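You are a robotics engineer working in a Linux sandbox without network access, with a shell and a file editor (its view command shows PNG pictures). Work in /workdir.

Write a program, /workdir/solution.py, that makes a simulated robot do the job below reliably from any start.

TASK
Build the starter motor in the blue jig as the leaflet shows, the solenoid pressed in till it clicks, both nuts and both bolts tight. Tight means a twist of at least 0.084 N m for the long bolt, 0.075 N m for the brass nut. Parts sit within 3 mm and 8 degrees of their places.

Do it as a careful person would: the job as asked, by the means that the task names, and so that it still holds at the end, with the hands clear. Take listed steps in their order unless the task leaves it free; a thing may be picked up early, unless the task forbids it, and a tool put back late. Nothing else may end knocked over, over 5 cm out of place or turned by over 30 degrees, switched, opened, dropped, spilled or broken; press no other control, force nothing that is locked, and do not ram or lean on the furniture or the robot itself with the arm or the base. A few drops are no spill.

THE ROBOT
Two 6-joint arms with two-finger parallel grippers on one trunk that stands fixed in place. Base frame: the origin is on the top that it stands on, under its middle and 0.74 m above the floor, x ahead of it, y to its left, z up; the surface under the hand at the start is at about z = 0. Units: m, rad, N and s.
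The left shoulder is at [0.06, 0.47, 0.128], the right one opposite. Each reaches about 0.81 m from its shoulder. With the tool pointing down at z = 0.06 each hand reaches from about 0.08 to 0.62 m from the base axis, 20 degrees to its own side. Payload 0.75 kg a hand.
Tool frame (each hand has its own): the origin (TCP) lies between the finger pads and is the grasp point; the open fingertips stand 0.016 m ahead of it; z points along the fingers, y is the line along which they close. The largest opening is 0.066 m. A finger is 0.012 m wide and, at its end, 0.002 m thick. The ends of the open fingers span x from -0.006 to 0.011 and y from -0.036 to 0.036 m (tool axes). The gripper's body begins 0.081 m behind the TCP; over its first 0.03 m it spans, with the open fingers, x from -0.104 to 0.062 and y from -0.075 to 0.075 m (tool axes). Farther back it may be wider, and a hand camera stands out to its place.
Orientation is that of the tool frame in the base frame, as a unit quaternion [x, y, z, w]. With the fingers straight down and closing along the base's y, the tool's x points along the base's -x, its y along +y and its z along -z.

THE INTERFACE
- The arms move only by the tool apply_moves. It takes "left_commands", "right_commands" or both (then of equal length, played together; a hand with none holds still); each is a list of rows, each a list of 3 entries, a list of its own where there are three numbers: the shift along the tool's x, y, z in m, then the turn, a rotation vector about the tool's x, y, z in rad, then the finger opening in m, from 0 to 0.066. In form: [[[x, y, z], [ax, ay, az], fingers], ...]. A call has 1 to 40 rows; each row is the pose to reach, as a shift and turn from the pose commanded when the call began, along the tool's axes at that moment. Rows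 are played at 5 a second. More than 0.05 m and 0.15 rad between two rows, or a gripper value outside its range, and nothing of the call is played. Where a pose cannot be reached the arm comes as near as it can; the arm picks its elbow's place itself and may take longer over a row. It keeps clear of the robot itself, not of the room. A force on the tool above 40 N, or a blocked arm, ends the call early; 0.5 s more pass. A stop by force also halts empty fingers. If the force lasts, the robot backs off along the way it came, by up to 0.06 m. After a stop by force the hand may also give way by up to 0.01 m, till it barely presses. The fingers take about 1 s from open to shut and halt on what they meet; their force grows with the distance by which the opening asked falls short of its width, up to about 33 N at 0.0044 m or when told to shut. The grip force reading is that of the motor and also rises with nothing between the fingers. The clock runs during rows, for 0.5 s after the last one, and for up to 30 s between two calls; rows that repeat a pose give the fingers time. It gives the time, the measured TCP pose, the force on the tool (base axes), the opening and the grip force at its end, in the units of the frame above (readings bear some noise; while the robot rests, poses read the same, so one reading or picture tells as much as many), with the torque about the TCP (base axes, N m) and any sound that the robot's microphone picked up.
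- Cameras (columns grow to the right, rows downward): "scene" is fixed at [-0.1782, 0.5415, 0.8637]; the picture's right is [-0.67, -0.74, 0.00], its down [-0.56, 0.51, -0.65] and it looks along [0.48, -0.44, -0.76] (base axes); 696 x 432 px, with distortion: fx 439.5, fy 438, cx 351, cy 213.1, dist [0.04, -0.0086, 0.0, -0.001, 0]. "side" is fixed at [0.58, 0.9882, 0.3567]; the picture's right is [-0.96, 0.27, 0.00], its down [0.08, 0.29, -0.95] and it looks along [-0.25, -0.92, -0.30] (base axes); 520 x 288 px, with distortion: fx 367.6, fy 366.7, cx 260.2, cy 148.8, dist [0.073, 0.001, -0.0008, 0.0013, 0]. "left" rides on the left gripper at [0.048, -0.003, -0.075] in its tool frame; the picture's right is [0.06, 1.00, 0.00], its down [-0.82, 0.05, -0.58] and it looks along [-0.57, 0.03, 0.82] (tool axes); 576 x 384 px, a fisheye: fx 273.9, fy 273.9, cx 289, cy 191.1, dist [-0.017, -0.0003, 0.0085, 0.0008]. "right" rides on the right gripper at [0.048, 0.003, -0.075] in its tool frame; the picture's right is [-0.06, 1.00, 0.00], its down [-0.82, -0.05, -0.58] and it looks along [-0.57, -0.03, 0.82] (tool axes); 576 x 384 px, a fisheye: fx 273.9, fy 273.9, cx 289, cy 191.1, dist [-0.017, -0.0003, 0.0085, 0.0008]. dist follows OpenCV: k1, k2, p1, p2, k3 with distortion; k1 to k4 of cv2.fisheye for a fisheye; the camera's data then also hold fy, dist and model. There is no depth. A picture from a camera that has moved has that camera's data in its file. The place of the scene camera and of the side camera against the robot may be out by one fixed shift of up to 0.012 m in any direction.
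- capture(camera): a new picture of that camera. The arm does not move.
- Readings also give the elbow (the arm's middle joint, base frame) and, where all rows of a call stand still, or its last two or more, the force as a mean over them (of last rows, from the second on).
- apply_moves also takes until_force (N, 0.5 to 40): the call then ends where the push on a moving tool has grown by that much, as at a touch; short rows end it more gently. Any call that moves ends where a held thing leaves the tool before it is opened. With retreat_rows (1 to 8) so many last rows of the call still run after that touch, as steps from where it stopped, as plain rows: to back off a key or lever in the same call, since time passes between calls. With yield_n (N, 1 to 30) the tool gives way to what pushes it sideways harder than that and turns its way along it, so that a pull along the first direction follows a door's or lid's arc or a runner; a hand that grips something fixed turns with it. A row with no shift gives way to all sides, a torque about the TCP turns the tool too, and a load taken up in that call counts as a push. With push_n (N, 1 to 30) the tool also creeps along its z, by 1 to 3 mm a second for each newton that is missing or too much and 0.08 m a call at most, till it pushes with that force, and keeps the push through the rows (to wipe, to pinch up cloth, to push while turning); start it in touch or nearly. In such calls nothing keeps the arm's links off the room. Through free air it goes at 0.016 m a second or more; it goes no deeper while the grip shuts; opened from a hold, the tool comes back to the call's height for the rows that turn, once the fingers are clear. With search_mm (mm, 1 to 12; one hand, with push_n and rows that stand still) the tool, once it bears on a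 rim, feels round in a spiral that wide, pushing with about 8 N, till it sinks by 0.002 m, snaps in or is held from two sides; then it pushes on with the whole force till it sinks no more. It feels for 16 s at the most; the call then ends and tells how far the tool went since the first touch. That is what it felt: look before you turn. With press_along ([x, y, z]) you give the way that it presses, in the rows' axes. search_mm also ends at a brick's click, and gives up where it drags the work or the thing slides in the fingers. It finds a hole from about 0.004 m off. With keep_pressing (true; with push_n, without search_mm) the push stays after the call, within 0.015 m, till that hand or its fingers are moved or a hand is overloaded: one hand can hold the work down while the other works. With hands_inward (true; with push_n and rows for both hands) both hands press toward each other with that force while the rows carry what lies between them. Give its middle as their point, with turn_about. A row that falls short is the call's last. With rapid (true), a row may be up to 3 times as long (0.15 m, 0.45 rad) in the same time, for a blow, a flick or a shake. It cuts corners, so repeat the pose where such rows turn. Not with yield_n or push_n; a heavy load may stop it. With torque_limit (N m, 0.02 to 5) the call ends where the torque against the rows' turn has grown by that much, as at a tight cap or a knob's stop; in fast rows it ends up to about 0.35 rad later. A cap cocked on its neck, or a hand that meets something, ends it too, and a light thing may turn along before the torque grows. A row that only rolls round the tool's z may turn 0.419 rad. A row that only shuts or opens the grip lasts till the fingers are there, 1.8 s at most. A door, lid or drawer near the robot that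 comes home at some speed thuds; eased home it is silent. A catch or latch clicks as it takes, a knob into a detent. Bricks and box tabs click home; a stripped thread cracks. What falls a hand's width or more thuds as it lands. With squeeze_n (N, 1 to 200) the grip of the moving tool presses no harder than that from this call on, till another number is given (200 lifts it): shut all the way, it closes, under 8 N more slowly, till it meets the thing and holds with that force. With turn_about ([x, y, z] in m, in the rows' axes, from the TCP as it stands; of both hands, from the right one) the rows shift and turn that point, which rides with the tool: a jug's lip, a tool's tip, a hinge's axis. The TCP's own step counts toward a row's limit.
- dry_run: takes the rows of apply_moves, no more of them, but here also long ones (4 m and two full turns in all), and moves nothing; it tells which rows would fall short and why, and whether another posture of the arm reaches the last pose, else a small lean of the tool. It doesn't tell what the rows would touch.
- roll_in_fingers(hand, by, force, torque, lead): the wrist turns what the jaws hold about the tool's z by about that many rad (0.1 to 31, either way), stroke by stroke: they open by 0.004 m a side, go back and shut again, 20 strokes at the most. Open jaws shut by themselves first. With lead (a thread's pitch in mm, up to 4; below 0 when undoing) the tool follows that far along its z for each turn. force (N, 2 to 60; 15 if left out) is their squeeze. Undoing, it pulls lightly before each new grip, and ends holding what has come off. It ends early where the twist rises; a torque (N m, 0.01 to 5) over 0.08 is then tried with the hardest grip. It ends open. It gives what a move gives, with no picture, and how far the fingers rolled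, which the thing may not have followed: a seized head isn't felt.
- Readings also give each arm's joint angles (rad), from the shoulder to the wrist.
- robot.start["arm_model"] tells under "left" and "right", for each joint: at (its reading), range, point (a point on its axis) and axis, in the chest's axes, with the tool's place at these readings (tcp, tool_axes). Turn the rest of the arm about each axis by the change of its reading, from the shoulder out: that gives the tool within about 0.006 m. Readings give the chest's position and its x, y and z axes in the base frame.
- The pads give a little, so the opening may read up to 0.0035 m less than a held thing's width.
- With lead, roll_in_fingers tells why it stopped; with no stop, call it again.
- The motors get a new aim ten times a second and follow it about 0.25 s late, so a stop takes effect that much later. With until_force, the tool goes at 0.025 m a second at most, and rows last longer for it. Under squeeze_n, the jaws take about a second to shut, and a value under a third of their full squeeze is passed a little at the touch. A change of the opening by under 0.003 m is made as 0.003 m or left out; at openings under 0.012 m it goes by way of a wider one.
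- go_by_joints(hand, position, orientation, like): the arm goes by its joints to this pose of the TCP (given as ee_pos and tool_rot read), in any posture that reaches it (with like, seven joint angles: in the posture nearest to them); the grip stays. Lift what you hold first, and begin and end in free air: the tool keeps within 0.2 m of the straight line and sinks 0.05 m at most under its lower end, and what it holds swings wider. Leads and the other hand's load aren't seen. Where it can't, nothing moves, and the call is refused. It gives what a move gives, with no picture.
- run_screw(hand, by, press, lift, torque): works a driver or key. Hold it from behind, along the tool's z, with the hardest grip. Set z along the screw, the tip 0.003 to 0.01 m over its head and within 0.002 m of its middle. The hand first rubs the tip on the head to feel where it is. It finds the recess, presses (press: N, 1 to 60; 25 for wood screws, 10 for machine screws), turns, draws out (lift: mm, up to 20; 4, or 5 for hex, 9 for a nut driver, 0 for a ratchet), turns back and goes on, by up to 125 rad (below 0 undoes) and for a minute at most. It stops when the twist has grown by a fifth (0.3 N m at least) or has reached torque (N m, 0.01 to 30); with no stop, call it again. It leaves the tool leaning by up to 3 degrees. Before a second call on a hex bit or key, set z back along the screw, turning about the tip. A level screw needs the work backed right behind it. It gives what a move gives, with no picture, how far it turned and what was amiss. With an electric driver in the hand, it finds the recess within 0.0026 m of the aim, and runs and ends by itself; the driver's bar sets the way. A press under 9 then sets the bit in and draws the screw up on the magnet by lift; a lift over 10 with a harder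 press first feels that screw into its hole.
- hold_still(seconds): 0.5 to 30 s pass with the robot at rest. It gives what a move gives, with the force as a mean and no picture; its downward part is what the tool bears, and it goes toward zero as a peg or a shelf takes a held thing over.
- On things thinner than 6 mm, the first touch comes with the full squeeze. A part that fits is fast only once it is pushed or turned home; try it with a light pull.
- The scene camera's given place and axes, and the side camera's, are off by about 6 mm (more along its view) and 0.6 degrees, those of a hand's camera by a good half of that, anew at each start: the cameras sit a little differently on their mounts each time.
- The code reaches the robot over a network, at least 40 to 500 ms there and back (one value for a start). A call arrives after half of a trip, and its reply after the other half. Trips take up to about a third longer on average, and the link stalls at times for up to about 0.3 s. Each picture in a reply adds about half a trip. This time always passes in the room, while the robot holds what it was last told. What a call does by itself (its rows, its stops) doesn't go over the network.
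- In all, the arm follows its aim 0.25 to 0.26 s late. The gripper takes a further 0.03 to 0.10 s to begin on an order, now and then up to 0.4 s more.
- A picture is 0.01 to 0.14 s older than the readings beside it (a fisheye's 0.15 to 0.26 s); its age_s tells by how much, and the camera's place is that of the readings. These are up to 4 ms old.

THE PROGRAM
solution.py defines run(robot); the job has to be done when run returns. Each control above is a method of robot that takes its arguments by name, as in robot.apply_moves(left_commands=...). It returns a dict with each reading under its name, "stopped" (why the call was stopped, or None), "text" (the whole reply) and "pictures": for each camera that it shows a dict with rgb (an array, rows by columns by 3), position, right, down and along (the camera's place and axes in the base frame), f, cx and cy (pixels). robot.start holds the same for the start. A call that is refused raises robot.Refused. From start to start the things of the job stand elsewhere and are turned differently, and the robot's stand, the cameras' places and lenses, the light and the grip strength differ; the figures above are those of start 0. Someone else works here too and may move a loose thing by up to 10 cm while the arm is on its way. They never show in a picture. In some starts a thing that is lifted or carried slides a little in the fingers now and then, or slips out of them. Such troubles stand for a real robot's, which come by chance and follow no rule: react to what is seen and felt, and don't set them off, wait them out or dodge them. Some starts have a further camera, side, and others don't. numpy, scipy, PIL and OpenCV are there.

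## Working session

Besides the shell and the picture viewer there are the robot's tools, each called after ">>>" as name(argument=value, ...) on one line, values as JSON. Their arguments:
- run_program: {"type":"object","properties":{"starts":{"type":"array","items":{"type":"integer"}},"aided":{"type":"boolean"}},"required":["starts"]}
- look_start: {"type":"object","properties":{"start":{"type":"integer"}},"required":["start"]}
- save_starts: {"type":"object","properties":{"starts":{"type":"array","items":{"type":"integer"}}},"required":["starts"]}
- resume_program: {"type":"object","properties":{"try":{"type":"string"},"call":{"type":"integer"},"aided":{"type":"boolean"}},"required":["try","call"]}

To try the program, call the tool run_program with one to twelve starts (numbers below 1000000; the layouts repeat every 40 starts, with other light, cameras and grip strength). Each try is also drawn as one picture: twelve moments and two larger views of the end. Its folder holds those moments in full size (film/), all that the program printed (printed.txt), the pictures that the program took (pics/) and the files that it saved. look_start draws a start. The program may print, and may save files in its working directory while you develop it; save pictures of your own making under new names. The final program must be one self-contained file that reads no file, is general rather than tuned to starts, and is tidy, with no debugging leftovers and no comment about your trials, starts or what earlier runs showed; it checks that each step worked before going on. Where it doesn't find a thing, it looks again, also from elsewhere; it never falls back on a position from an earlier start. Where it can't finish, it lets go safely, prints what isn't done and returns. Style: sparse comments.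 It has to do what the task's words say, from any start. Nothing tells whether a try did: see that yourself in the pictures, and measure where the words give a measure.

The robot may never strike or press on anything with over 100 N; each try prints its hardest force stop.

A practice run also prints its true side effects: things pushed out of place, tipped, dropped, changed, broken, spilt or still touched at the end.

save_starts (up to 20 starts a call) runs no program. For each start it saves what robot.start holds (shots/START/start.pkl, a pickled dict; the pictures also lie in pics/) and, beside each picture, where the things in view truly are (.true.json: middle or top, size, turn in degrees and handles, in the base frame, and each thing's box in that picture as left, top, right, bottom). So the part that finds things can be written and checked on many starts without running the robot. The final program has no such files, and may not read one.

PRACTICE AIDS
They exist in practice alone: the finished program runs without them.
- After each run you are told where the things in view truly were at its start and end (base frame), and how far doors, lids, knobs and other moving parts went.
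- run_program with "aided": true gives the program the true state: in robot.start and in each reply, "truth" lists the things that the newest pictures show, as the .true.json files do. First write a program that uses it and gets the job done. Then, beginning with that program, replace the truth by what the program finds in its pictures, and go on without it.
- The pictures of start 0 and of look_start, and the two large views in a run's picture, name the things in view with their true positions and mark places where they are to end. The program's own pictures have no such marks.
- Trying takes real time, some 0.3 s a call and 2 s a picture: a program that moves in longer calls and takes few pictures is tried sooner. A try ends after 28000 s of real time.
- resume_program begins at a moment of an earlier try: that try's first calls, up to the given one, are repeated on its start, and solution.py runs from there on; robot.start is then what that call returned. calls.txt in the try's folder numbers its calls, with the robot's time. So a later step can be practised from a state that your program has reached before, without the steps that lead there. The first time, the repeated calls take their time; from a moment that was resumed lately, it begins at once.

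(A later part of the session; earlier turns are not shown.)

View /workdir/tmp/scene0.png

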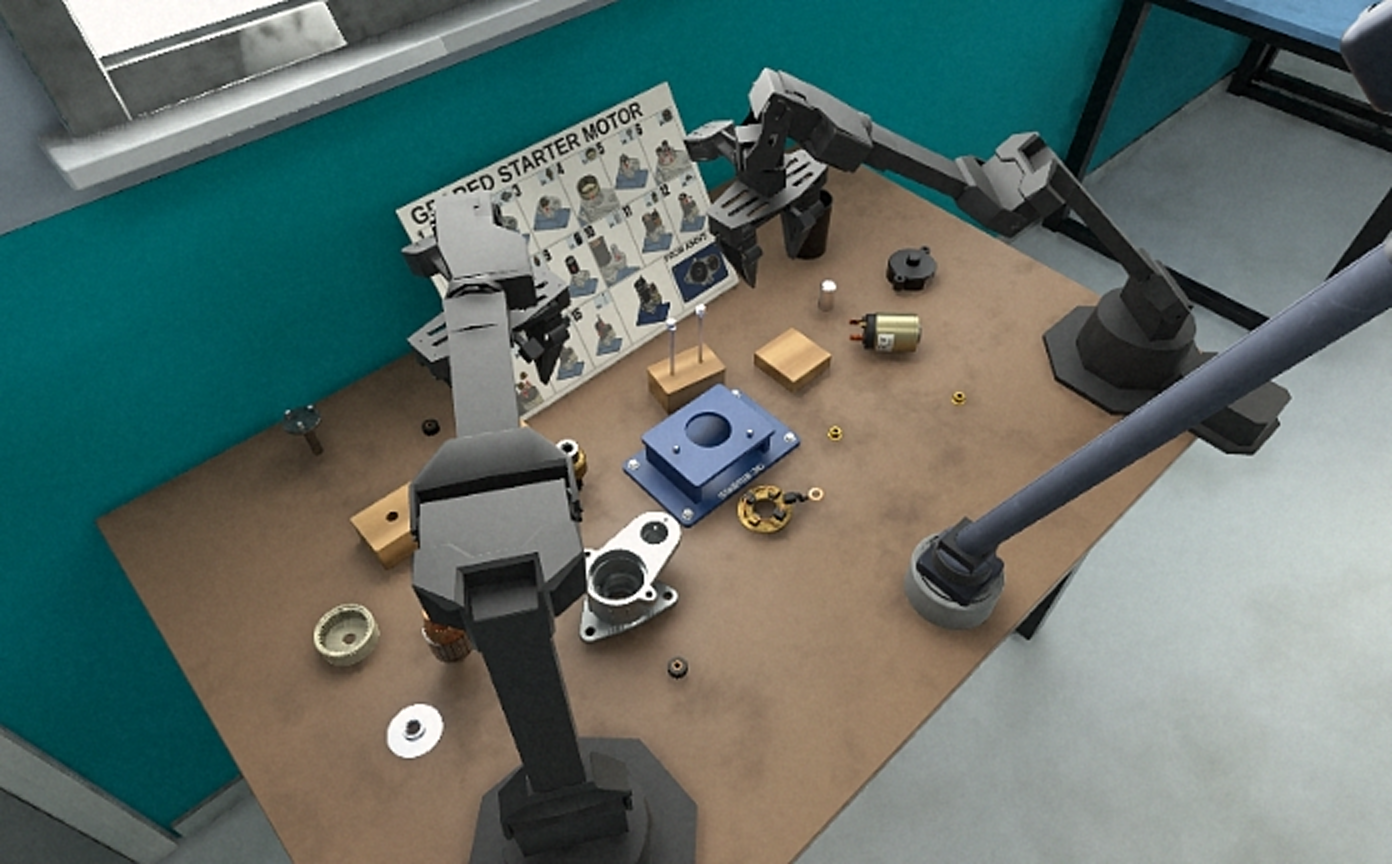

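View /workdir/tmp/scene1.png

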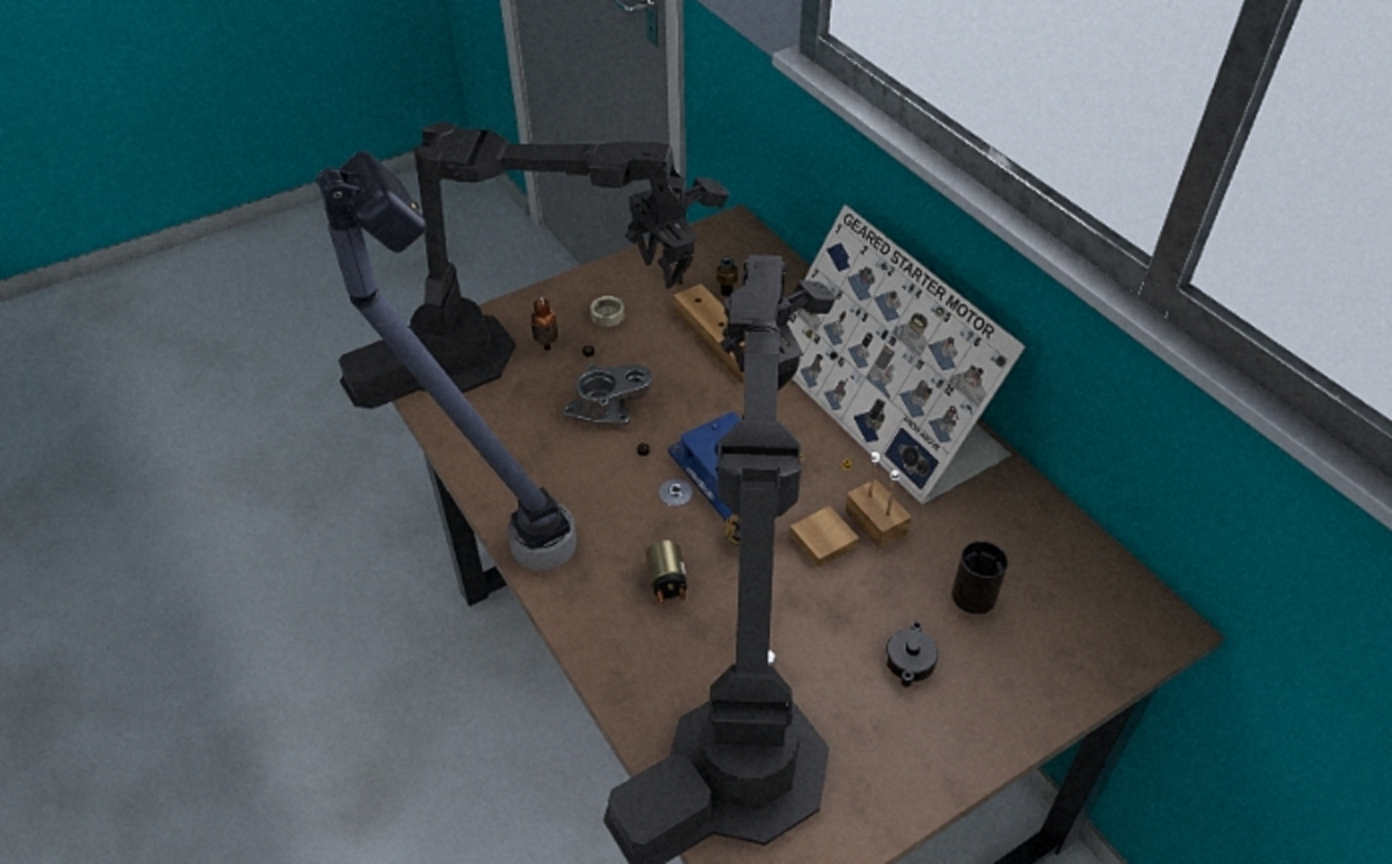

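```bash
cd /workdir; cat > tmp/lay.py <<'E'
import json,glob,pickle,numpy as np,collections
allp=collections.defaultdict(list)
for s in range(40):
    d=pickle.load(open(f'shots/{s}/start.pkl','rb'))
    th={}
    for f in glob.glob(f'shots/{s}/pics/*.true.json'):
        for t in json.load(open(f))['things']:
            th[(t['name'],tuple(t['centre']))]=t
    sc=d['pictures']['scene']
    print(s,list(d['pictures']),len(th),d['left_ee_pos'],d['right_ee_pos'],sc['position'],sc['f'],sc['rgb'].shape,d['pictures']['left']['f'],d['pictures']['left']['rgb'].shape,d['arm_model']['left']['point'][0],d['chest position'])
    for (n,c),t in th.items(): allp[n].append(list(c)+[t['yaw'],t['tilt']]+t['size'])
np.set_printoptions(precision=3,suppress=True,linewidth=200)
for n,v in allp.items():
    v=np.array(v);print(n,len(v));print('  ',v.min(0));print('  ',v.max(0))
E
python3 tmp/lay.py
```

```text
0 ['scene', 'right', 'left', 'side'] 16 [0.3863, 0.2803, 0.2355] [0.3505, -0.0439, 0.2339] [-0.1782  0.5415  0.8637] 439.5 (432, 696, 3) 273.9 (384, 576, 3) [0.06, 0.47, -0.048] [-0.0001, 0.0, 0.1279]
1 ['scene', 'right', 'left', 'side'] 16 [0.3517, 0.2245, 0.2354] [0.3461, -0.0685, 0.2339] [-0.3741 -1.0598  1.4178] 580.2 (432, 696, 3) 273.9 (384, 576, 3) [0.06, 0.47, -0.048] [0.0, -0.0001, 0.1283]
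2 ['scene', 'right', 'left', 'side'] 16 [0.4249, 0.3751, 0.2361] [0.3893, -0.6231, 0.2243] [-0.4938 -0.7319  1.1338] 580.2 (432, 696, 3) 273.9 (384, 576, 3) [0.06, 0.47, -0.048] [0.0001, -0.0, 0.1281]
3 ['scene', 'right', 'left', 'side'] 16 [0.4059, 0.3282, 0.2353] [0.3488, -0.0545, 0.2335] [-0.0759 -0.8997  1.134 ] 580.2 (432, 696, 3) 273.9 (384, 576, 3) [0.06, 0.47, -0.048] [0.0, -0.0002, 0.128]
4 ['scene', 'right', 'left', 'side'] 16 [0.3153, 0.2743, 0.2766] [0.2885, -0.0035, 0.2333] [-0.2892 -0.8373  0.9366] 580.2 (432, 696, 3) 273.9 (384, 576, 3) [0.06, 0.47, -0.048] [0.0, 0.0002, 0.1279]
5 ['scene', 'right', 'left', 'side'] 16 [0.3118, 0.1651, 0.2561] [0.3341, -0.1135, 0.2649] [-0.0371 -0.1434  1.1032] 580.2 (432, 696, 3) 273.9 (384, 576, 3) [0.06, 0.47, -0.048] [0.0, 0.0002, 0.1281]
6 ['scene', 'right', 'left', 'side'] 16 [0.3597, 0.2123, 0.2351] [0.3425, -0.0862, 0.2345] [-0.1766  0.0372  1.4215] 580.2 (432, 696, 3) 273.9 (384, 576, 3) [0.06, 0.47, -0.048] [-0.0002, 0.0003, 0.128]
7 ['scene', 'right', 'left', 'side'] 16 [0.3394, 0.0955, 0.2344] [0.3049, -0.1777, 0.2867] [-0.2457 -0.7247  1.1778] 580.2 (432, 696, 3) 273.9 (384, 576, 3) [0.06, 0.47, -0.048] [-0.0001, 0.0002, 0.128]
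8 ['scene', 'right', 'left', 'side'] 16 [0.336, 0.1065, 0.2647] [0.3165, -0.1555, 0.2354] [-0.2616  0.4935  0.8725] 570.9 (432, 696, 3) 273.9 (384, 576, 3) [0.06, 0.47, -0.048] [0.0003, 0.0, 0.1279]
9 ['scene', 'right', 'left', 'side'] 16 [0.3575, 0.2961, 0.2578] [0.3952, -0.4703, 0.2034] [-0.1174 -0.6494  0.9849] 502.4 (432, 696, 3) 273.9 (384, 576, 3) [0.06, 0.47, -0.048] [0.0001, 0.0, 0.1281]
10 ['scene', 'right', 'left', 'side'] 16 [0.3221, 0.1441, 0.2355] [0.3252, -0.1364, 0.2353] [-0.0646  0.4801  0.9848] 580.2 (432, 696, 3) 273.9 (384, 576, 3) [0.06, 0.47, -0.048] [0.0001, 0.0, 0.1279]
11 ['scene', 'right', 'left', 'side'] 16 [0.2882, 0.0075, 0.2342] [0.3495, -0.3078, 0.2367] [-0.1891  0.3261  0.9603] 442.7 (432, 696, 3) 273.9 (384, 576, 3) [0.06, 0.47, -0.048] [-0.0, -0.0001, 0.128]
12 ['scene', 'right', 'left', 'side'] 16 [0.3212, 0.1461, 0.2814] [0.3416, -0.0871, 0.2348] [-0.1519 -0.4444  0.9079] 502.3 (432, 696, 3) 273.9 (384, 576, 3) [0.06, 0.47, -0.048] [0.0, -0.0001, 0.128]
13 ['scene', 'right', 'left', 'side'] 16 [0.3231, 0.1412, 0.2353] [0.2619, -0.1214, 0.29] [ 0.4263 -0.8874  0.7038] 451.7 (432, 696, 3) 273.9 (384, 576, 3) [0.06, 0.47, -0.048] [-0.0001, 0.0001, 0.1281]
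14 ['scene', 'right', 'left', 'side'] 16 [0.4015, 0.3583, 0.2719] [0.3471, -0.0628, 0.2335] [-0.249   0.5801  0.7749] 512.6 (432, 696, 3) 273.9 (384, 576, 3) [0.06, 0.47, -0.048] [0.0001, -0.0001, 0.128]
15 ['scene', 'right', 'left', 'side'] 16 [0.3205, 0.1465, 0.2351] [0.3336, -0.1142, 0.2344] [-0.1876 -0.7791  1.1872] 580.2 (432, 696, 3) 273.9 (384, 576, 3) [0.06, 0.47, -0.048] [-0.0002, -0.0001, 0.1279]
16 ['scene', 'right', 'left', 'side'] 16 [0.3387, 0.2443, 0.2358] [0.2874, -0.0272, 0.2342] [-0.3221 -0.8152  1.0986] 580.2 (432, 696, 3) 273.9 (384, 576, 3) [0.06, 0.47, -0.048] [-0.0001, -0.0001, 0.1279]
17 ['scene', 'right', 'left', 'side'] 16 [0.3124, 0.1654, 0.2907] [0.3968, -0.4695, 0.2838] [-0.2086 -0.8174  1.1673] 553.0 (432, 696, 3) 273.9 (384, 576, 3) [0.06, 0.47, -0.048] [-0.0001, 0.0, 0.128]
18 ['scene', 'right', 'left', 'side'] 16 [0.3318, 0.1189, 0.2349] [0.2865, -0.207, 0.2841] [-0.2042  0.6246  1.2225] 580.2 (432, 696, 3) 273.9 (384, 576, 3) [0.06, 0.47, -0.048] [0.0, 0.0001, 0.128]
19 ['scene', 'right', 'left', 'side'] 16 [0.3256, 0.3576, 0.3238] [0.3957, -0.4701, 0.2039] [-0.1038 -0.6158  0.911 ] 522.0 (432, 696, 3) 273.9 (384, 576, 3) [0.06, 0.47, -0.048] [0.0001, 0.0, 0.1279]
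20 ['scene', 'right', 'left', 'side'] 16 [0.3288, 0.1274, 0.235] [0.3312, -0.1209, 0.2347] [ 0.3899 -1.0829  1.0976] 580.2 (432, 696, 3) 273.9 (384, 576, 3) [0.06, 0.47, -0.048] [-0.0001, 0.0001, 0.128]
21 ['scene', 'right', 'left', 'side'] 16 [0.3378, 0.2455, 0.2361] [0.3501, -0.0473, 0.2339] [-0.2429 -0.571   0.9217] 528.6 (432, 696, 3) 273.9 (384, 576, 3) [0.06, 0.47, -0.048] [0.0001, 0.0, 0.1279]
22 ['scene', 'right', 'left', 'side'] 16 [0.2932, 0.1973, 0.2639] [0.3411, -0.0884, 0.2345] [0.4071 1.1624 0.9171] 580.2 (432, 696, 3) 273.9 (384, 576, 3) [0.06, 0.47, -0.048] [0.0001, 0.0001, 0.1281]
23 ['scene', 'right', 'left', 'side'] 16 [0.3231, 0.265, 0.2362] [0.3502, -0.0388, 0.2335] [-0.5145 -0.8662  1.4849] 580.2 (432, 696, 3) 273.9 (384, 576, 3) [0.06, 0.47, -0.048] [-0.0002, -0.0, 0.1281]
24 ['scene', 'right', 'left', 'side'] 16 [0.3219, 0.1455, 0.2859] [0.3195, -0.149, 0.2726] [-0.4354 -1.2277  1.2182] 580.2 (432, 696, 3) 273.9 (384, 576, 3) [0.06, 0.47, -0.048] [-0.0, 0.0001, 0.1281]
25 ['scene', 'right', 'left', 'side'] 16 [0.3244, 0.1385, 0.2352] [0.3957, -0.4701, 0.2294] [-0.4058 -1.6555  1.4972] 580.2 (432, 696, 3) 273.9 (384, 576, 3) [0.06, 0.47, -0.048] [-0.0001, -0.0001, 0.1281]
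26 ['scene', 'right', 'left', 'side'] 16 [0.3495, 0.2284, 0.2358] [0.3423, -0.0868, 0.2351] [-0.0853  0.4316  0.9089] 479.9 (432, 696, 3) 273.9 (384, 576, 3) [0.06, 0.47, -0.048] [-0.0001, -0.0001, 0.128]
27 ['scene', 'right', 'left', 'side'] 16 [0.3057, 0.1773, 0.2352] [0.2744, -0.0905, 0.276] [-0.4197 -0.8839  0.9935] 580.2 (432, 696, 3) 273.9 (384, 576, 3) [0.06, 0.47, -0.048] [-0.0, 0.0001, 0.1279]
28 ['scene', 'right', 'left', 'side'] 16 [0.333, 0.1154, 0.2562] [0.3091, -0.1698, 0.277] [-0.2818  0.7372  0.6963] 580.2 (432, 696, 3) 273.9 (384, 576, 3) [0.06, 0.47, -0.048] [0.0002, -0.0002, 0.1279]
29 ['scene', 'right', 'left', 'side'] 16 [0.2987, 0.1887, 0.2976] [0.285, -0.0492, 0.2667] [0.536  0.8017 0.3937] 524.7 (432, 696, 3) 273.9 (384, 576, 3) [0.06, 0.47, -0.048] [0.0, 0.0, 0.128]
30 ['scene', 'right', 'left', 'side'] 16 [0.3304, 0.2561, 0.2876] [0.2789, -0.0755, 0.2604] [-0.4406 -0.9256  0.8981] 580.2 (432, 696, 3) 273.9 (384, 576, 3) [0.06, 0.47, -0.048] [0.0, 0.0001, 0.1278]
31 ['scene', 'right', 'left', 'side'] 16 [0.3297, 0.125, 0.2349] [0.3178, -0.1536, 0.2715] [-0.486   0.764   0.8787] 580.2 (432, 696, 3) 273.9 (384, 576, 3) [0.06, 0.47, -0.048] [0.0, 0.0, 0.1279]
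32 ['scene', 'right', 'left', 'side'] 16 [0.3422, 0.2398, 0.2363] [0.3508, -0.0412, 0.2364] [-0.1972 -0.4909  0.9674] 550.2 (432, 696, 3) 273.9 (384, 576, 3) [0.06, 0.47, -0.048] [-0.0001, 0.0001, 0.128]
33 ['scene', 'right', 'left', 'side'] 16 [0.3623, 0.2716, 0.2357] [0.3466, -0.0654, 0.2339] [ 0.5689 -0.4601  0.9148] 412.8 (432, 696, 3) 273.9 (384, 576, 3) [0.06, 0.47, -0.048] [0.0001, -0.0, 0.1276]
34 ['scene', 'right', 'left', 'side'] 16 [0.3572, 0.2157, 0.2355] [0.3756, -0.6499, 0.223] [-0.3476  0.5082  0.7736] 580.2 (432, 696, 3) 273.9 (384, 576, 3) [0.06, 0.47, -0.048] [0.0, -0.0, 0.1278]
35 ['scene', 'right', 'left', 'side'] 16 [0.3234, 0.141, 0.2349] [0.3403, -0.0923, 0.2345] [-0.1721  0.5254  0.7608] 463.0 (432, 696, 3) 273.9 (384, 576, 3) [0.06, 0.47, -0.048] [0.0001, -0.0001, 0.128]
36 ['scene', 'right', 'left', 'side'] 16 [0.3424, 0.0853, 0.2618] [0.3171, -0.1556, 0.2356] [-0.213   0.7312  1.2716] 546.2 (432, 696, 3) 273.9 (384, 576, 3) [0.06, 0.47, -0.048] [0.0001, 0.0002, 0.128]
37 ['scene', 'right', 'left', 'side'] 16 [0.3317, 0.2549, 0.2819] [0.3452, -0.0722, 0.2342] [-0.2402  0.5005  0.7672] 562.8 (432, 696, 3) 273.9 (384, 576, 3) [0.06, 0.47, -0.048] [0.0, -0.0001, 0.1281]
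38 ['scene', 'right', 'left', 'side'] 16 [0.3065, 0.1755, 0.2353] [0.3415, -0.0891, 0.2345] [-0.0277  0.5167  0.923 ] 488.4 (432, 696, 3) 273.9 (384, 576, 3) [0.06, 0.47, -0.048] [0.0, -0.0, 0.128]
39 ['scene', 'right', 'left', 'side'] 16 [0.351, 0.0398, 0.2282] [0.3398, -0.2431, 0.2659] [-0.3946  0.4871  0.7208] 551.4 (432, 696, 3) 273.9 (384, 576, 3) [0.06, 0.47, -0.048] [0.0, -0.0, 0.128]
nose casting 40
   [   0.131    0.082    0.035 -164.       0.       0.156    0.104    0.07 ]
   [  0.375   0.465   0.035 177.      0.      0.156   0.104   0.07 ]
pinion clutch 40
   [   0.071   -0.178    0.019 -178.       0.       0.04     0.04     0.076]
   [  0.678   0.481   0.038 179.     90.      0.04    0.04    0.076]
ring gear 40
   [   0.007   -0.071    0.013 -172.       0.       0.06     0.06     0.025]
   [  0.606   0.547   0.013 168.      0.      0.06    0.06    0.025]
planet carrier 40
   [   0.085   -0.17     0.015 -169.       0.       0.043    0.043    0.076]
   [  0.673   0.539   0.042 178.     75.      0.043   0.043   0.076]
planet gear 120
   [   0.065   -0.158    0.006 -176.       0.       0.018    0.018    0.012]
   [  0.608   0.585   0.006 173.      0.      0.018   0.018   0.012]
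bearing plate 40
   [   0.076   -0.149    0.005 -168.       0.       0.054    0.054    0.01 ]
   [  0.608   0.558   0.005 178.      0.      0.054   0.054   0.01 ]
armature 40
   [   0.083   -0.013    0.022 -180.       0.       0.045    0.045    0.12 ]
   [  0.631   0.482   0.06  177.     90.      0.045   0.045   0.12 ]
magnet barrel 40
   [   0.022   -0.629    0.045 -178.       0.       0.066    0.066    0.09 ]
   [  0.658  -0.088   0.045 173.      0.      0.066   0.066   0.09 ]
solenoid plunger 40
   [   0.117   -0.573    0.022 -176.       0.       0.022    0.022    0.044]
   [  0.614   0.033   0.022 152.      0.      0.022   0.022   0.044]
brush plate 40
   [   0.08    -0.573    0.009 -176.       1.       0.108    0.066    0.031]
   [  0.561   0.124   0.019 164.     38.      0.108   0.066   0.031]
brush cover 40
   [   0.036   -0.569    0.02  -172.       0.       0.071    0.099    0.039]
   [  0.617  -0.063   0.02  176.      0.      0.071   0.099   0.039]
new solenoid 40
   [   0.121   -0.497    0.026 -170.       0.       0.053    0.053    0.097]
   [  0.605  -0.039   0.049 167.     91.      0.053   0.053   0.097]
long bolt 80
   [   0.403   -0.319    0.071 -121.       0.       0.013    0.013    0.134]
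   [  0.493   0.034   0.071 -68.      1.      0.013   0.013   0.134]
```

```bash
cd /workdir; cat > tmp/lay2.py <<'E'
import json,glob,pickle,numpy as np,collections
import matplotlib
E
python3 tmp/lay2.py; python3 - <<'E'
import json,glob,pickle,numpy as np,collections
for s in range(40):
    th={}
    for f in glob.glob(f'/workdir/shots/{s}/pics/*.true.json'):
        for t in json.load(open(f))['things']:
            th[(t['name'],tuple(t['centre']))]=t
    print(s,' | '.join(f"{n.split()[0][:4]+n.split()[-1][:3]} {t['tilt']} z{c[2]}" for (n,c),t in th.items() if n in('pinion clutch','planet carrier','armature','brush plate','new solenoid')))
E
python3 -c "import torch" ; python3 -c "import mujoco"; python3 -c "import sklearn"; python3 -c "import numba"; which gcc g++ cc clang; python3 --version; lscpu | head -30
```

```text
0 piniclu 0 z0.038 | plancar 0 z0.038 | armaarm 0 z0.06 | bruspla 8 z0.009 | newsol 91 z0.026
1 piniclu 0 z0.038 | plancar 0 z0.038 | armaarm 0 z0.06 | bruspla 1 z0.015 | newsol 91 z0.026
2 piniclu 0 z0.038 | plancar 0 z0.038 | armaarm 0 z0.06 | bruspla 8 z0.009 | newsol 91 z0.026
3 piniclu 0 z0.038 | plancar 0 z0.038 | armaarm 0 z0.06 | bruspla 8 z0.009 | newsol 91 z0.026
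4 piniclu 0 z0.038 | plancar 0 z0.038 | armaarm 0 z0.06 | bruspla 12 z0.012 | newsol 91 z0.026
5 piniclu 0 z0.038 | plancar 0 z0.042 | armaarm 0 z0.06 | bruspla 8 z0.009 | newsol 91 z0.026
6 piniclu 0 z0.038 | plancar 0 z0.038 | armaarm 0 z0.06 | bruspla 8 z0.009 | newsol 91 z0.026
7 piniclu 0 z0.038 | plancar 0 z0.038 | armaarm 90 z0.022 | bruspla 8 z0.009 | newsol 91 z0.026
8 piniclu 0 z0.038 | plancar 0 z0.038 | armaarm 0 z0.06 | bruspla 8 z0.009 | newsol 91 z0.026
9 piniclu 0 z0.038 | plancar 0 z0.038 | armaarm 0 z0.06 | bruspla 8 z0.009 | newsol 91 z0.026
10 piniclu 0 z0.038 | plancar 0 z0.038 | armaarm 0 z0.06 | bruspla 38 z0.016 | newsol 91 z0.026
11 piniclu 90 z0.02 | plancar 0 z0.038 | armaarm 0 z0.06 | bruspla 8 z0.009 | newsol 91 z0.026
12 piniclu 0 z0.038 | plancar 0 z0.038 | armaarm 0 z0.06 | bruspla 8 z0.009 | newsol 91 z0.026
13 piniclu 0 z0.038 | plancar 0 z0.038 | armaarm 0 z0.06 | bruspla 8 z0.009 | newsol 91 z0.026
14 piniclu 0 z0.038 | plancar 0 z0.038 | armaarm 0 z0.06 | bruspla 8 z0.009 | newsol 0 z0.049
15 piniclu 0 z0.038 | plancar 0 z0.038 | armaarm 0 z0.06 | bruspla 8 z0.009 | newsol 91 z0.026
16 piniclu 0 z0.038 | plancar 0 z0.038 | armaarm 0 z0.06 | bruspla 11 z0.012 | newsol 91 z0.026
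17 piniclu 0 z0.038 | plancar 0 z0.038 | armaarm 0 z0.06 | bruspla 8 z0.009 | newsol 91 z0.026
18 piniclu 0 z0.038 | plancar 0 z0.038 | armaarm 0 z0.06 | bruspla 8 z0.009 | newsol 91 z0.026
19 piniclu 0 z0.038 | plancar 0 z0.038 | armaarm 0 z0.06 | bruspla 10 z0.011 | newsol 91 z0.026
20 piniclu 0 z0.038 | plancar 0 z0.038 | armaarm 0 z0.06 | bruspla 8 z0.009 | newsol 91 z0.026
21 piniclu 0 z0.038 | plancar 0 z0.038 | armaarm 0 z0.06 | bruspla 8 z0.009 | newsol 91 z0.026
22 piniclu 0 z0.038 | plancar 0 z0.038 | armaarm 0 z0.06 | bruspla 8 z0.009 | newsol 91 z0.026
23 piniclu 0 z0.038 | plancar 75 z0.015 | armaarm 0 z0.06 | bruspla 8 z0.009 | newsol 91 z0.026
24 piniclu 90 z0.019 | plancar 75 z0.015 | armaarm 0 z0.06 | bruspla 8 z0.009 | newsol 91 z0.026
25 piniclu 0 z0.038 | plancar 0 z0.038 | armaarm 0 z0.06 | bruspla 8 z0.009 | newsol 91 z0.026
26 piniclu 0 z0.038 | plancar 0 z0.038 | armaarm 90 z0.022 | bruspla 8 z0.009 | newsol 91 z0.026
27 piniclu 90 z0.02 | plancar 0 z0.038 | armaarm 0 z0.06 | bruspla 8 z0.009 | newsol 91 z0.026
28 piniclu 0 z0.038 | plancar 0 z0.038 | armaarm 90 z0.022 | bruspla 8 z0.009 | newsol 91 z0.026
29 piniclu 0 z0.038 | plancar 0 z0.038 | armaarm 0 z0.06 | bruspla 8 z0.009 | newsol 91 z0.026
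30 piniclu 0 z0.038 | plancar 0 z0.038 | armaarm 0 z0.06 | bruspla 30 z0.019 | newsol 91 z0.026
31 piniclu 0 z0.038 | plancar 0 z0.038 | armaarm 0 z0.06 | bruspla 8 z0.009 | newsol 91 z0.026
32 piniclu 0 z0.038 | plancar 0 z0.038 | armaarm 90 z0.023 | bruspla 8 z0.009 | newsol 91 z0.026
33 piniclu 0 z0.038 | plancar 0 z0.038 | armaarm 0 z0.06 | bruspla 8 z0.009 | newsol 91 z0.026
34 piniclu 0 z0.038 | plancar 0 z0.038 | armaarm 90 z0.023 | bruspla 8 z0.009 | newsol 91 z0.026
35 piniclu 0 z0.038 | plancar 0 z0.038 | armaarm 0 z0.06 | bruspla 8 z0.009 | newsol 91 z0.026
36 piniclu 0 z0.038 | plancar 0 z0.038 | armaarm 0 z0.06 | bruspla 8 z0.009 | newsol 91 z0.026
37 piniclu 90 z0.019 | plancar 0 z0.038 | armaarm 0 z0.06 | bruspla 8 z0.009 | newsol 91 z0.026
38 piniclu 90 z0.019 | plancar 0 z0.038 | armaarm 90 z0.022 | bruspla 8 z0.009 | newsol 91 z0.026
39 piniclu 0 z0.038 | plancar 0 z0.038 | armaarm 0 z0.06 | bruspla 7 z0.01 | newsol 91 z0.026
Python 3.13.15Traceback (most recent call last):
  File "/workdir/tmp/lay2.py", line 2, in <module>
    import matplotlib
ModuleNotFoundError: No module named 'matplotlib'
Traceback (most recent call last):
  File "<string>", line 1, in <module>
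    import torch
ModuleNotFoundError: No module named 'torch'
Traceback (most recent call last):
  File "<string>", line 1, in <module>
    import sklearn
ModuleNotFoundError: No module named 'sklearn'
Traceback (most recent call last):
  File "<string>", line 1, in <module>
    import numba
ModuleNotFoundError: No module named 'numba'
which: no gcc in (/usr/local/sbin:/usr/local/bin:/usr/sbin:/usr/bin:/sbin:/bin)
which: no g++ in (/usr/local/sbin:/usr/local/bin:/usr/sbin:/usr/bin:/sbin:/bin)
which: no cc in (/usr/local/sbin:/usr/local/bin:/usr/sbin:/usr/bin:/sbin:/bin)
which: no clang in (/usr/local/sbin:/usr/local/bin:/usr/sbin:/usr/bin:/sbin:/bin)
bash: lscpu: command not found
```

```bash
cd /workdir; cat > solution.py <<'E'
import numpy as np, cv2
from scipy.spatial.transform import Rotation as Rot

def run(robot):
    st = robot.start
    cmd = {h: (np.array(st[h+'_ee_pos']), Rot.from_quat(st[h+'_tool_rot'])) for h in ('left','right')}
    def go(h, p, R, g=0.066):
        p0, R0 = cmd[h]
        d = R0.inv().apply(np.array(p)-p0); rv = (R0.inv()*R).as_rotvec()
        n = int(max(1, np.ceil(np.linalg.norm(d)/0.04), np.ceil(np.linalg.norm(rv)/0.14)))
        rows = [[list(d*(i+1)/n), list(rv*(i+1)/n), g] for i in range(n)]
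        r = robot.apply_moves(**{h+'_commands': rows+[rows[-1]]})
        cmd[h] = (np.array(p), R)
        print(r['text']); print(list(r.keys()), list(r['pictures']))
        return r
    down = Rot.from_quat([0,1,0,0])
    go('left', [0.36,0.40,0.25], down)
    for z, x in ((0.22,0.58),(0.16,0.535),(0.11,0.50)):
        for y in (-0.10,-0.02,0.06,0.14):
            if z < 0.15: continue
            h = 'right' if y<0.1 else 'right'
            go(h, [x-0.0,y,z+0.02], Rot.from_euler('y',-0.35)*down)
            robot.capture(camera=h)
E
```

```text
(no output)
```

>>> look_start(start=5)

```text
time: 0.0
left_ee_pos: [0.3118, 0.1651, 0.2561]
left_tool_rot: [0.002, 1.0, 0.004, -0.006]
left_wrist_force: [-0.3, 0.0, -0.3]
left_torque: [-0.01, -0.01, 0.0]
left_finger_gap: 0.0659
left_grip_force: 0.0
left_joint angles: [0.88, 0.14, 0.0, 1.302, 0.005, 1.714, 0.874]
left_elbow: [0.124, 0.3919, 0.417]
right_ee_pos: [0.3341, -0.1135, 0.2649]
right_tool_rot: [-0.003, 1.0, -0.007, -0.005]
right_wrist_force: [-0.2, -0.6, 0.3]
right_torque: [-0.02, 0.0, 0.01]
right_finger_gap: 0.0659
right_grip_force: 0.1
right_joint angles: [0.915, 0.37, 0.0, 0.937, 0.0, 1.854, 0.909]
right_elbow: [0.1601, -0.3402, 0.3861]
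chest position: [0.0, 0.0002, 0.1281]
chest axes: [[1.0, 0.0, 0.0], [0.0, 1.0, 0.0], [0.0, 0.0, 1.0]]
pictures: runs/003_start5/pics/000_scene.png, runs/003_start5/pics/000_right.png, runs/003_start5/pics/000_left.png, runs/003_start5/pics/000_side.png
```

```bash
cd /workdir; mkdir -p dev; cat > dev/util.py <<'E'
import numpy as np, cv2, json, pickle, glob, os
from scipy.spatial.transform import Rotation as Rot
np.set_printoptions(precision=4,suppress=True,linewidth=170)
def loadpic(path):
    d=json.load(open(path[:-4]+'.json')); d['rgb']=cv2.imread(path)[:,:,::-1].copy()
    for k in ('position','right','down','along','dist'): d[k]=np.array(d[k],float)
    return d
def camR(p): return np.array([p['right'],p['down'],p['along']]).T
def project(p,X):
    X=np.asarray(X,float); c=(X-p['position'])@camR(p); k=p['dist']
    if p['model']=='fisheye':
        r=np.hypot(c[...,0],c[...,1]); th=np.arctan2(r,c[...,2]); t2=th*th
        s=th*(1+t2*(k[0]+t2*(k[1]+t2*(k[2]+t2*k[3]))))/np.maximum(r,1e-12)
        x,y=c[...,0]*s,c[...,1]*s
    else:
        a,b=c[...,0]/c[...,2],c[...,1]/c[...,2]; r2=a*a+b*b; s=1+r2*(k[0]+r2*(k[1]+r2*k[4]))
        x=a*s+2*k[2]*a*b+k[3]*(r2+2*a*a); y=b*s+k[2]*(r2+2*b*b)+2*k[3]*a*b
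    return np.stack([p['cx']+p['f']*x,p['cy']+p['fy']*y],-1)
def ray(p,uv):
    uv=np.asarray(uv,float); x=(uv[...,0]-p['cx'])/p['f']; y=(uv[...,1]-p['cy'])/p['fy']; k=p['dist']
    if p['model']=='fisheye':
        td=np.hypot(x,y); th=td.copy()
        for _ in range(8):
            t2=th*th; th=td/(1+t2*(k[0]+t2*(k[1]+t2*(k[2]+t2*k[3]))))
        s=np.sin(th)/np.maximum(td,1e-12); c=np.stack([x*s,y*s,np.cos(th)],-1)
    else:
        a,b=x.copy(),y.copy()
        for _ in range(10):
            r2=a*a+b*b; s=1+r2*(k[0]+r2*(k[1]+r2*k[4]))
            a,b=(x-2*k[2]*a*b-k[3]*(r2+2*a*a))/s,(y-k[2]*(r2+2*b*b)-2*k[3]*a*b)/s
        c=np.stack([a,b,np.ones_like(a)],-1); c/=np.linalg.norm(c,axis=-1,keepdims=True)
    return c@camR(p).T
def onplane(p,uv,z=0):
    d=ray(p,uv); return p['position']+d*((z-p['position'][2])/d[...,2])[...,None]
def ortho(p,x0,x1,y0,y1,res=0.001,z=0):
    xs=np.arange(x1,x0,-res); ys=np.arange(y1,y0,-res)
    X=np.stack([*np.meshgrid(xs,ys,indexing='ij'),np.full((len(xs),len(ys)),z)],-1)
    uv=project(p,X).astype(np.float32)
    return cv2.remap(p['rgb'],uv[...,0],uv[...,1],cv2.INTER_CUBIC)
def start(s): return pickle.load(open(f'/workdir/shots/{s}/start.pkl','rb'))
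def truth(s):
    th={}
    for f in glob.glob(f'/workdir/shots/{s}/pics/*.true.json'):
        for t in json.load(open(f))['things']: th[(t['name'],tuple(t['centre']))]=t
    return list(th.values())
def save(name,rgb,k=1):
    if k!=1: rgb=cv2.resize(rgb,None,fx=k,fy=k,interpolation=cv2.INTER_CUBIC if k>1 else cv2.INTER_AREA)
    cv2.imwrite(f'/workdir/tmp/{name}.png',np.ascontiguousarray(rgb[:,:,::-1]) if rgb.ndim==3 else rgb)
def tile(ims,cols):
    h=max(i.shape[0] for i in ims); w=max(i.shape[1] for i in ims); rows=(len(ims)+cols-1)//cols
    out=np.zeros((rows*h,cols*w,3),np.uint8)
    for k,i in enumerate(ims):
        if i.ndim==2: i=np.dstack([i]*3)
        out[k//cols*h:k//cols*h+i.shape[0],k%cols*w:k%cols*w+i.shape[1]]=i
    return out
E
cd dev; python3 -c "
from util import *
p=start(0)['pictures']['scene']
print(onplane(p,np.array([[527,415],[738,282],[100,520],[860,165],[1200,430],[790,860],[290,860]])/2))
q=start(0)['pictures']['right']
ims=[]
for s in [0,5,6,10,11,12,18,33]:
    ims.append(ortho(start(s)['pictures']['scene'],-0.15,0.85,-0.8,0.8,0.0025))
save('o',tile(ims,2))
"
```

```text
[[ 0.53    0.2041 -0.    ]
 [ 0.5361 -0.1818  0.    ]
 [ 0.7273  0.662   0.    ]
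 [ 0.6155 -0.5476  0.    ]
 [-0.0679 -0.4146  0.    ]
 [-0.071   0.3363  0.    ]
 [ 0.2331  0.666   0.    ]]
```

View /workdir/tmp/o.png

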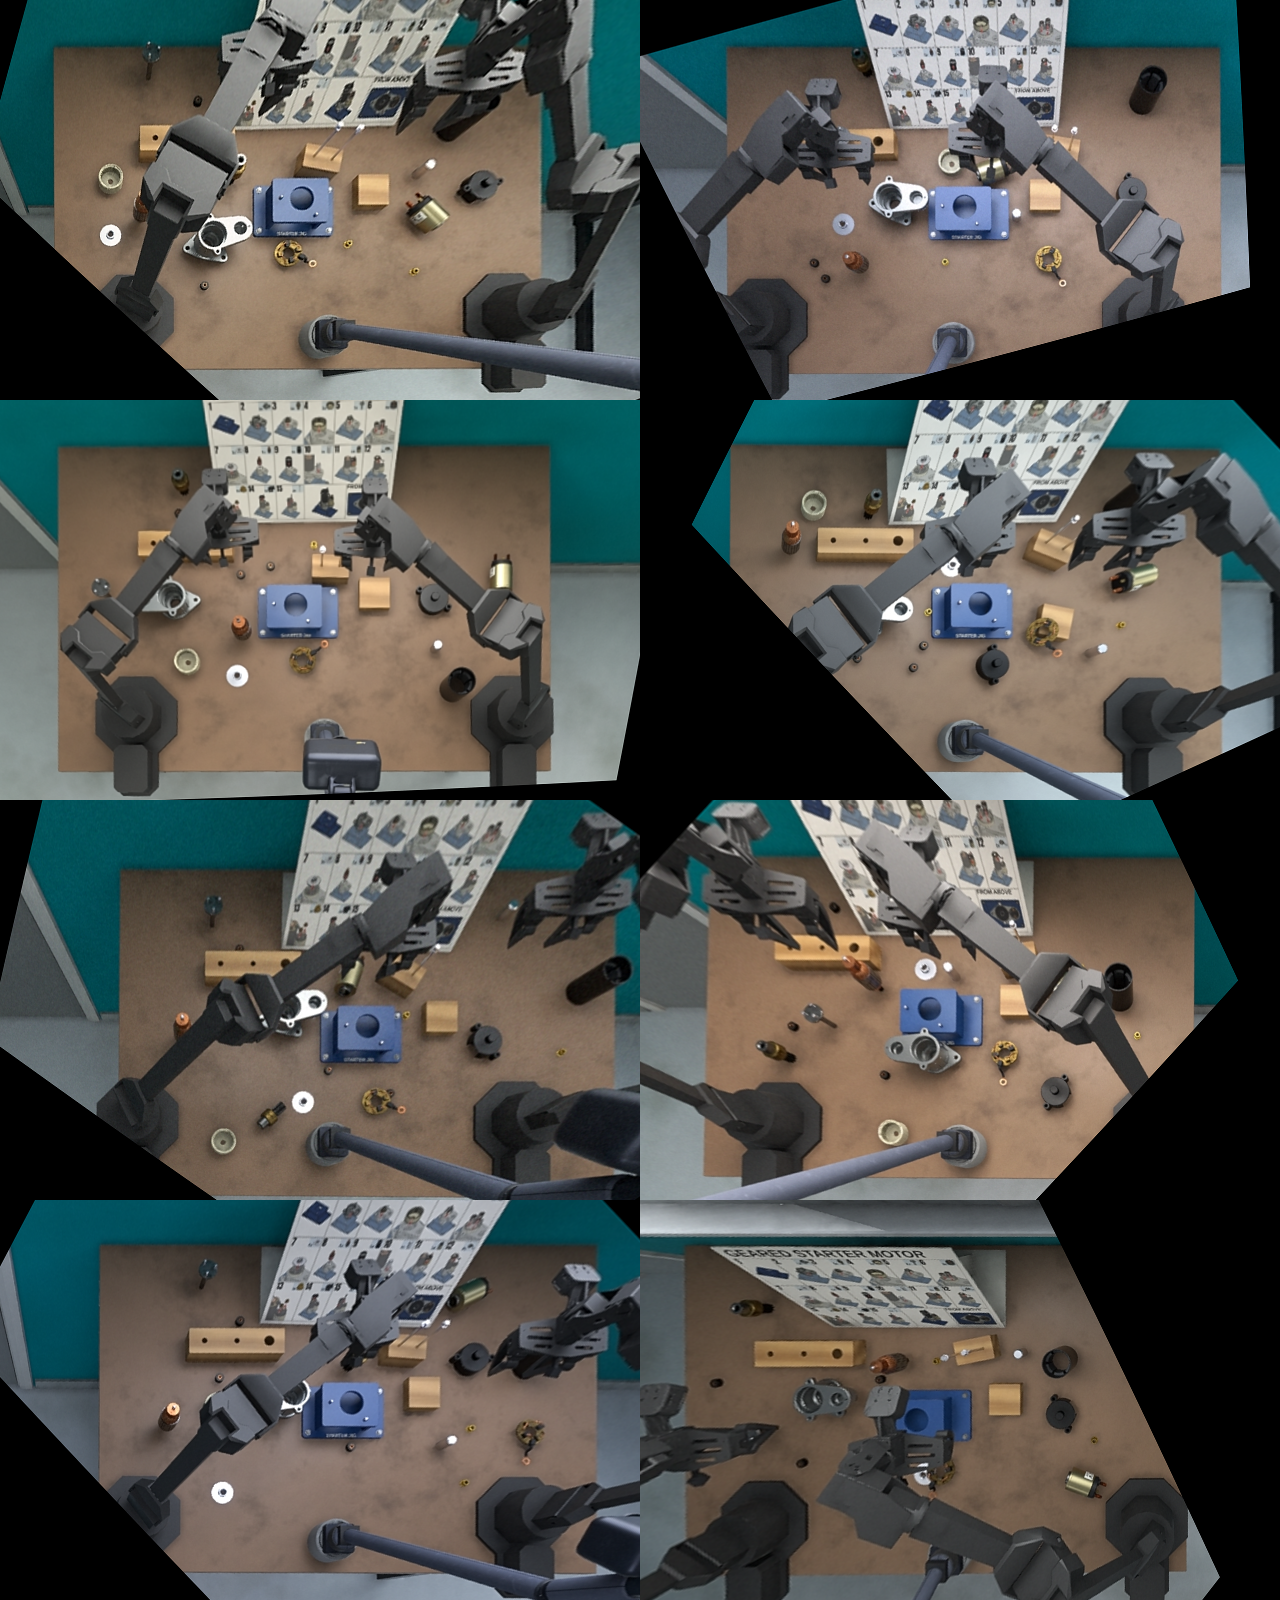

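```bash
cd /workdir/dev; python3 -c "
from util import *
p=start(0)['pictures']['scene']
for uv,y in (((397,208),0.204),((667,83),-0.182)):
    d=ray(p,np.array(uv)/2); print(p['position']+d*(y-p['position'][1])/d[1])
"
cd ..; cat > solution.py <<'E'
import numpy as np, cv2
from scipy.spatial.transform import Rotation as Rot

def run(robot):
    st = robot.start
    cmd = {h: (np.array(st[h+'_ee_pos']), Rot.from_quat(st[h+'_tool_rot'])) for h in ('left','right')}
    def go(h, p, R, g=0.066):
        p0, R0 = cmd[h]
        d = R0.inv().apply(np.array(p)-p0); rv = (R0.inv()*R).as_rotvec()
        n = int(max(1, np.ceil(np.linalg.norm(d)/0.04), np.ceil(np.linalg.norm(rv)/0.14)))
        rows = [[list(d*(i+1)/n), list(rv*(i+1)/n), g] for i in range(n)]
        r = robot.apply_moves(**{h+'_commands': rows+[rows[-1]]*2})
        cmd[h] = (np.array(p), R)
        print(p, r[h+'_ee_pos'], r['stopped'], list(r['pictures']))
        return r
    down = Rot.from_quat([0,1,0,0])
    go('right', [0.36,-0.40,0.28], down)
    r=go('left', [0.36,0.20,0.28], down)
    print(r['text'], list(r.keys()))
    for x, z in ((0.60,0.29),(0.56,0.22),(0.515,0.15)):
        for y in (0.14,0.02,-0.10):
            R = Rot.from_euler('z',-np.arctan2(0.47-y,x-0.06)*0.3)*Rot.from_euler('y',-0.55)*down
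            if z<0.16 and y<0.1: z=0.18
            go('left', [x,y,z], R)
            robot.capture(camera='left')
        go('left',[x-0.05,0.14,0.25],R)
E
```

```text
[0.7532 0.204  0.2021]
[ 0.6862 -0.182   0.2534]
```

>>> run_program(starts=[0])

```text
start 0: the program ran to its end; ended at 26 s after 23 calls; force stops 0; side effects: none; picture: runs/004_start0/film.png
truly, at the start (base frame, m): nose casting middle [0.236, 0.27, 0.035], turned -78.0 degrees; pinion clutch middle [0.402, 0.225, 0.038], turned -6.0 degrees; ring gear middle [0.4, 0.526, 0.013], turned 11.0 degrees; planet carrier middle [0.663, 0.429, 0.038], turned -55.0 degrees; planet gear middle [0.599, 0.306, 0.006], turned 108.0 degrees; planet gear middle [0.135, 0.29, 0.006], turned -6.0 degrees; planet gear middle [0.204, 0.434, 0.006], turned 86.0 degrees; bearing plate middle [0.265, 0.526, 0.005], turned -9.0 degrees; armature middle [0.303, 0.45, 0.06], turned -107.0 degrees; magnet barrel middle [0.532, -0.331, 0.045], turned -131.0 degrees; solenoid plunger middle [0.414, -0.249, 0.022], turned 80.0 degrees; brush plate middle [0.202, 0.062, 0.009], turned -123.0 degrees; brush cover middle [0.376, -0.396, 0.02], turned -168.0 degrees; new solenoid middle [0.307, -0.248, 0.026], turned 43.0 degrees; long bolt middle [0.433, 0.034, 0.071], turned -101.0 degrees; long bolt middle [0.426, -0.009, 0.071], turned -101.0 degrees
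truly, at the end (base frame, m): nose casting middle [0.236, 0.27, 0.035], turned -78.0 degrees; pinion clutch middle [0.402, 0.225, 0.038], turned -6.0 degrees; ring gear middle [0.4, 0.526, 0.013], turned 11.0 degrees; planet carrier middle [0.663, 0.429, 0.038], turned -55.0 degrees; planet gear middle [0.599, 0.306, 0.006], turned 108.0 degrees; planet gear middle [0.135, 0.29, 0.006], turned -6.0 degrees; planet gear middle [0.204, 0.434, 0.006], turned 86.0 degrees; bearing plate middle [0.265, 0.526, 0.005], turned -9.0 degrees; armature middle [0.303, 0.45, 0.06], turned -107.0 degrees; magnet barrel middle [0.532, -0.331, 0.045], turned -131.0 degrees; solenoid plunger middle [0.414, -0.249, 0.022], turned 80.0 degrees; brush plate middle [0.202, 0.062, 0.009], turned -123.0 degrees; brush cover middle [0.376, -0.396, 0.02], turned -168.0 degrees; new solenoid middle [0.307, -0.248, 0.026], turned 43.0 degrees; long bolt middle [0.433, 0.034, 0.071], turned -101.0 degrees; long bolt middle [0.426, -0.009, 0.071], turned -101.0 degrees
[0.36, -0.4, 0.28] [0.3622, -0.4012, 0.2787] None []
[0.36, 0.2, 0.28] [0.3592, 0.2013, 0.2803] None []
time: 4.4
left_ee_pos: [0.3592, 0.2013, 0.2803]
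left_tool_rot: [0.001, 1.0, -0.001, 0.002]
left_wrist_force: [-5.7, 5.3, -5.1]
left_mean force: [-5.14, 4.51, -4.58]
left_torque: [-0.09, -0.17, 0.01]
left_finger_gap: 0.066
left_grip_force: 0.0
left_joint angles: [0.733, 0.169, 0.0, 1.178, 0.0, 1.791, 0.73]
left_elbow: [0.1409, 0.3972, 0.4139]
right_ee_pos: [0.362, -0.4012, 0.2787]
right_tool_rot: [0.001, 1.0, 0.007, -0.003]
right_wrist_force: [6.0, 1.2, 1.9]
right_mean force: [5.34, 1.46, 2.11]
right_torque: [-0.02, -0.14, 0.0]
right_finger_gap: 0.066
right_grip_force: 0.1
right_joint angles: [0.213, -0.15, 0.0, 1.571, 0.016, 1.726, 0.216]
right_elbow: [0.0741, -0.4669, 0.4341]
left joints allow a turn about the tool's z of: [3.665, -2.269]
chest position: [-0.0001, 0.0, 0.1279]
chest axes: [[1.0, 0.0, 0.0], [0.0, 1.0, 0.0], [0.0, 0.0, 1.0]] ['stopped', 'text', 'time', 'left_ee_pos', 'left_tool_rot', 'left_wrist_force', 'left_mean force', 'left_torque', 'left_finger_gap', 'left_grip_force', 'left_joint angles', 'left_elbow', 'right_ee_pos', 'right_tool_rot', 'right_wrist_force', 'right_mean force', 'right_torque', 'right_finger_gap', 'right_grip_force', 'right_joint angles', 'right_elbow', "left joints allow a turn about the tool's z of", 'chest position', 'chest axes', 'pictures']
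[0.6, 0.14, 0.29] [0.5315, 0.1564, 0.2873] None []
[0.6, 0.02, 0.29] [0.5325, 0.156, 0.2867] None []
[0.6, -0.1, 0.29] [0.5325, 0.1561, 0.2868] None []
[0.5499999999999999, 0.14, 0.25] [0.4483, 0.388, 0.2531] None []
[0.56, 0.14, 0.22] [0.4522, 0.3897, 0.2303] None []
[0.56, 0.02, 0.22] [0.4653, 0.2699, 0.2239] None []
[0.56, -0.1, 0.22] [0.4793, 0.1515, 0.2209] None []
[0.51, 0.14, 0.25] [0.4122, 0.3815, 0.2637] None []
[0.515, 0.14, 0.15] [0.4002, 0.3849, 0.168] None []
[0.515, 0.02, 0.18] [0.4143, 0.2679, 0.1889] None []
[0.515, -0.1, 0.18] [0.4307, 0.1498, 0.1866] None []
[0.465, 0.14, 0.25] [0.3671, 0.3765, 0.2687] None []
```

```bash
cd /workdir; ls runs/004_start0 runs/004_start0/pics runs/004_start0/film; cat runs/004_start0/calls.txt | head -8
```

```text
runs/004_start0:
calls.txt
film
film.png
pics
printed.txt
solution.py

runs/004_start0/film:
00_0s.png
01_0s.png
02_6s.png
03_6s.png
04_12s.png
05_12s.png
06_18s.png
07_18s.png
08_23s.png
09_23s.png
10_26s.png
11_26s.png

runs/004_start0/pics:
000_left.json
000_left.png
000_right.json
000_right.png
000_scene.json
000_scene.png
000_side.json
000_side.png
005_left.json
005_left.png
007_left.json
007_left.png
009_left.json
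009_left.png
013_left.json
013_left.png
015_left.json
015_left.png
017_left.json
017_left.png
021_left.json
021_left.png
023_left.json
023_left.png
026_left.json
026_left.png
1 2.8 s apply_moves
2 4.4 s apply_moves
3 6.2 s apply_moves
4 6.3 s capture
5 7.1 s apply_moves
6 7.2 s capture
7 8.0 s apply_moves
8 8.0 s capture
```

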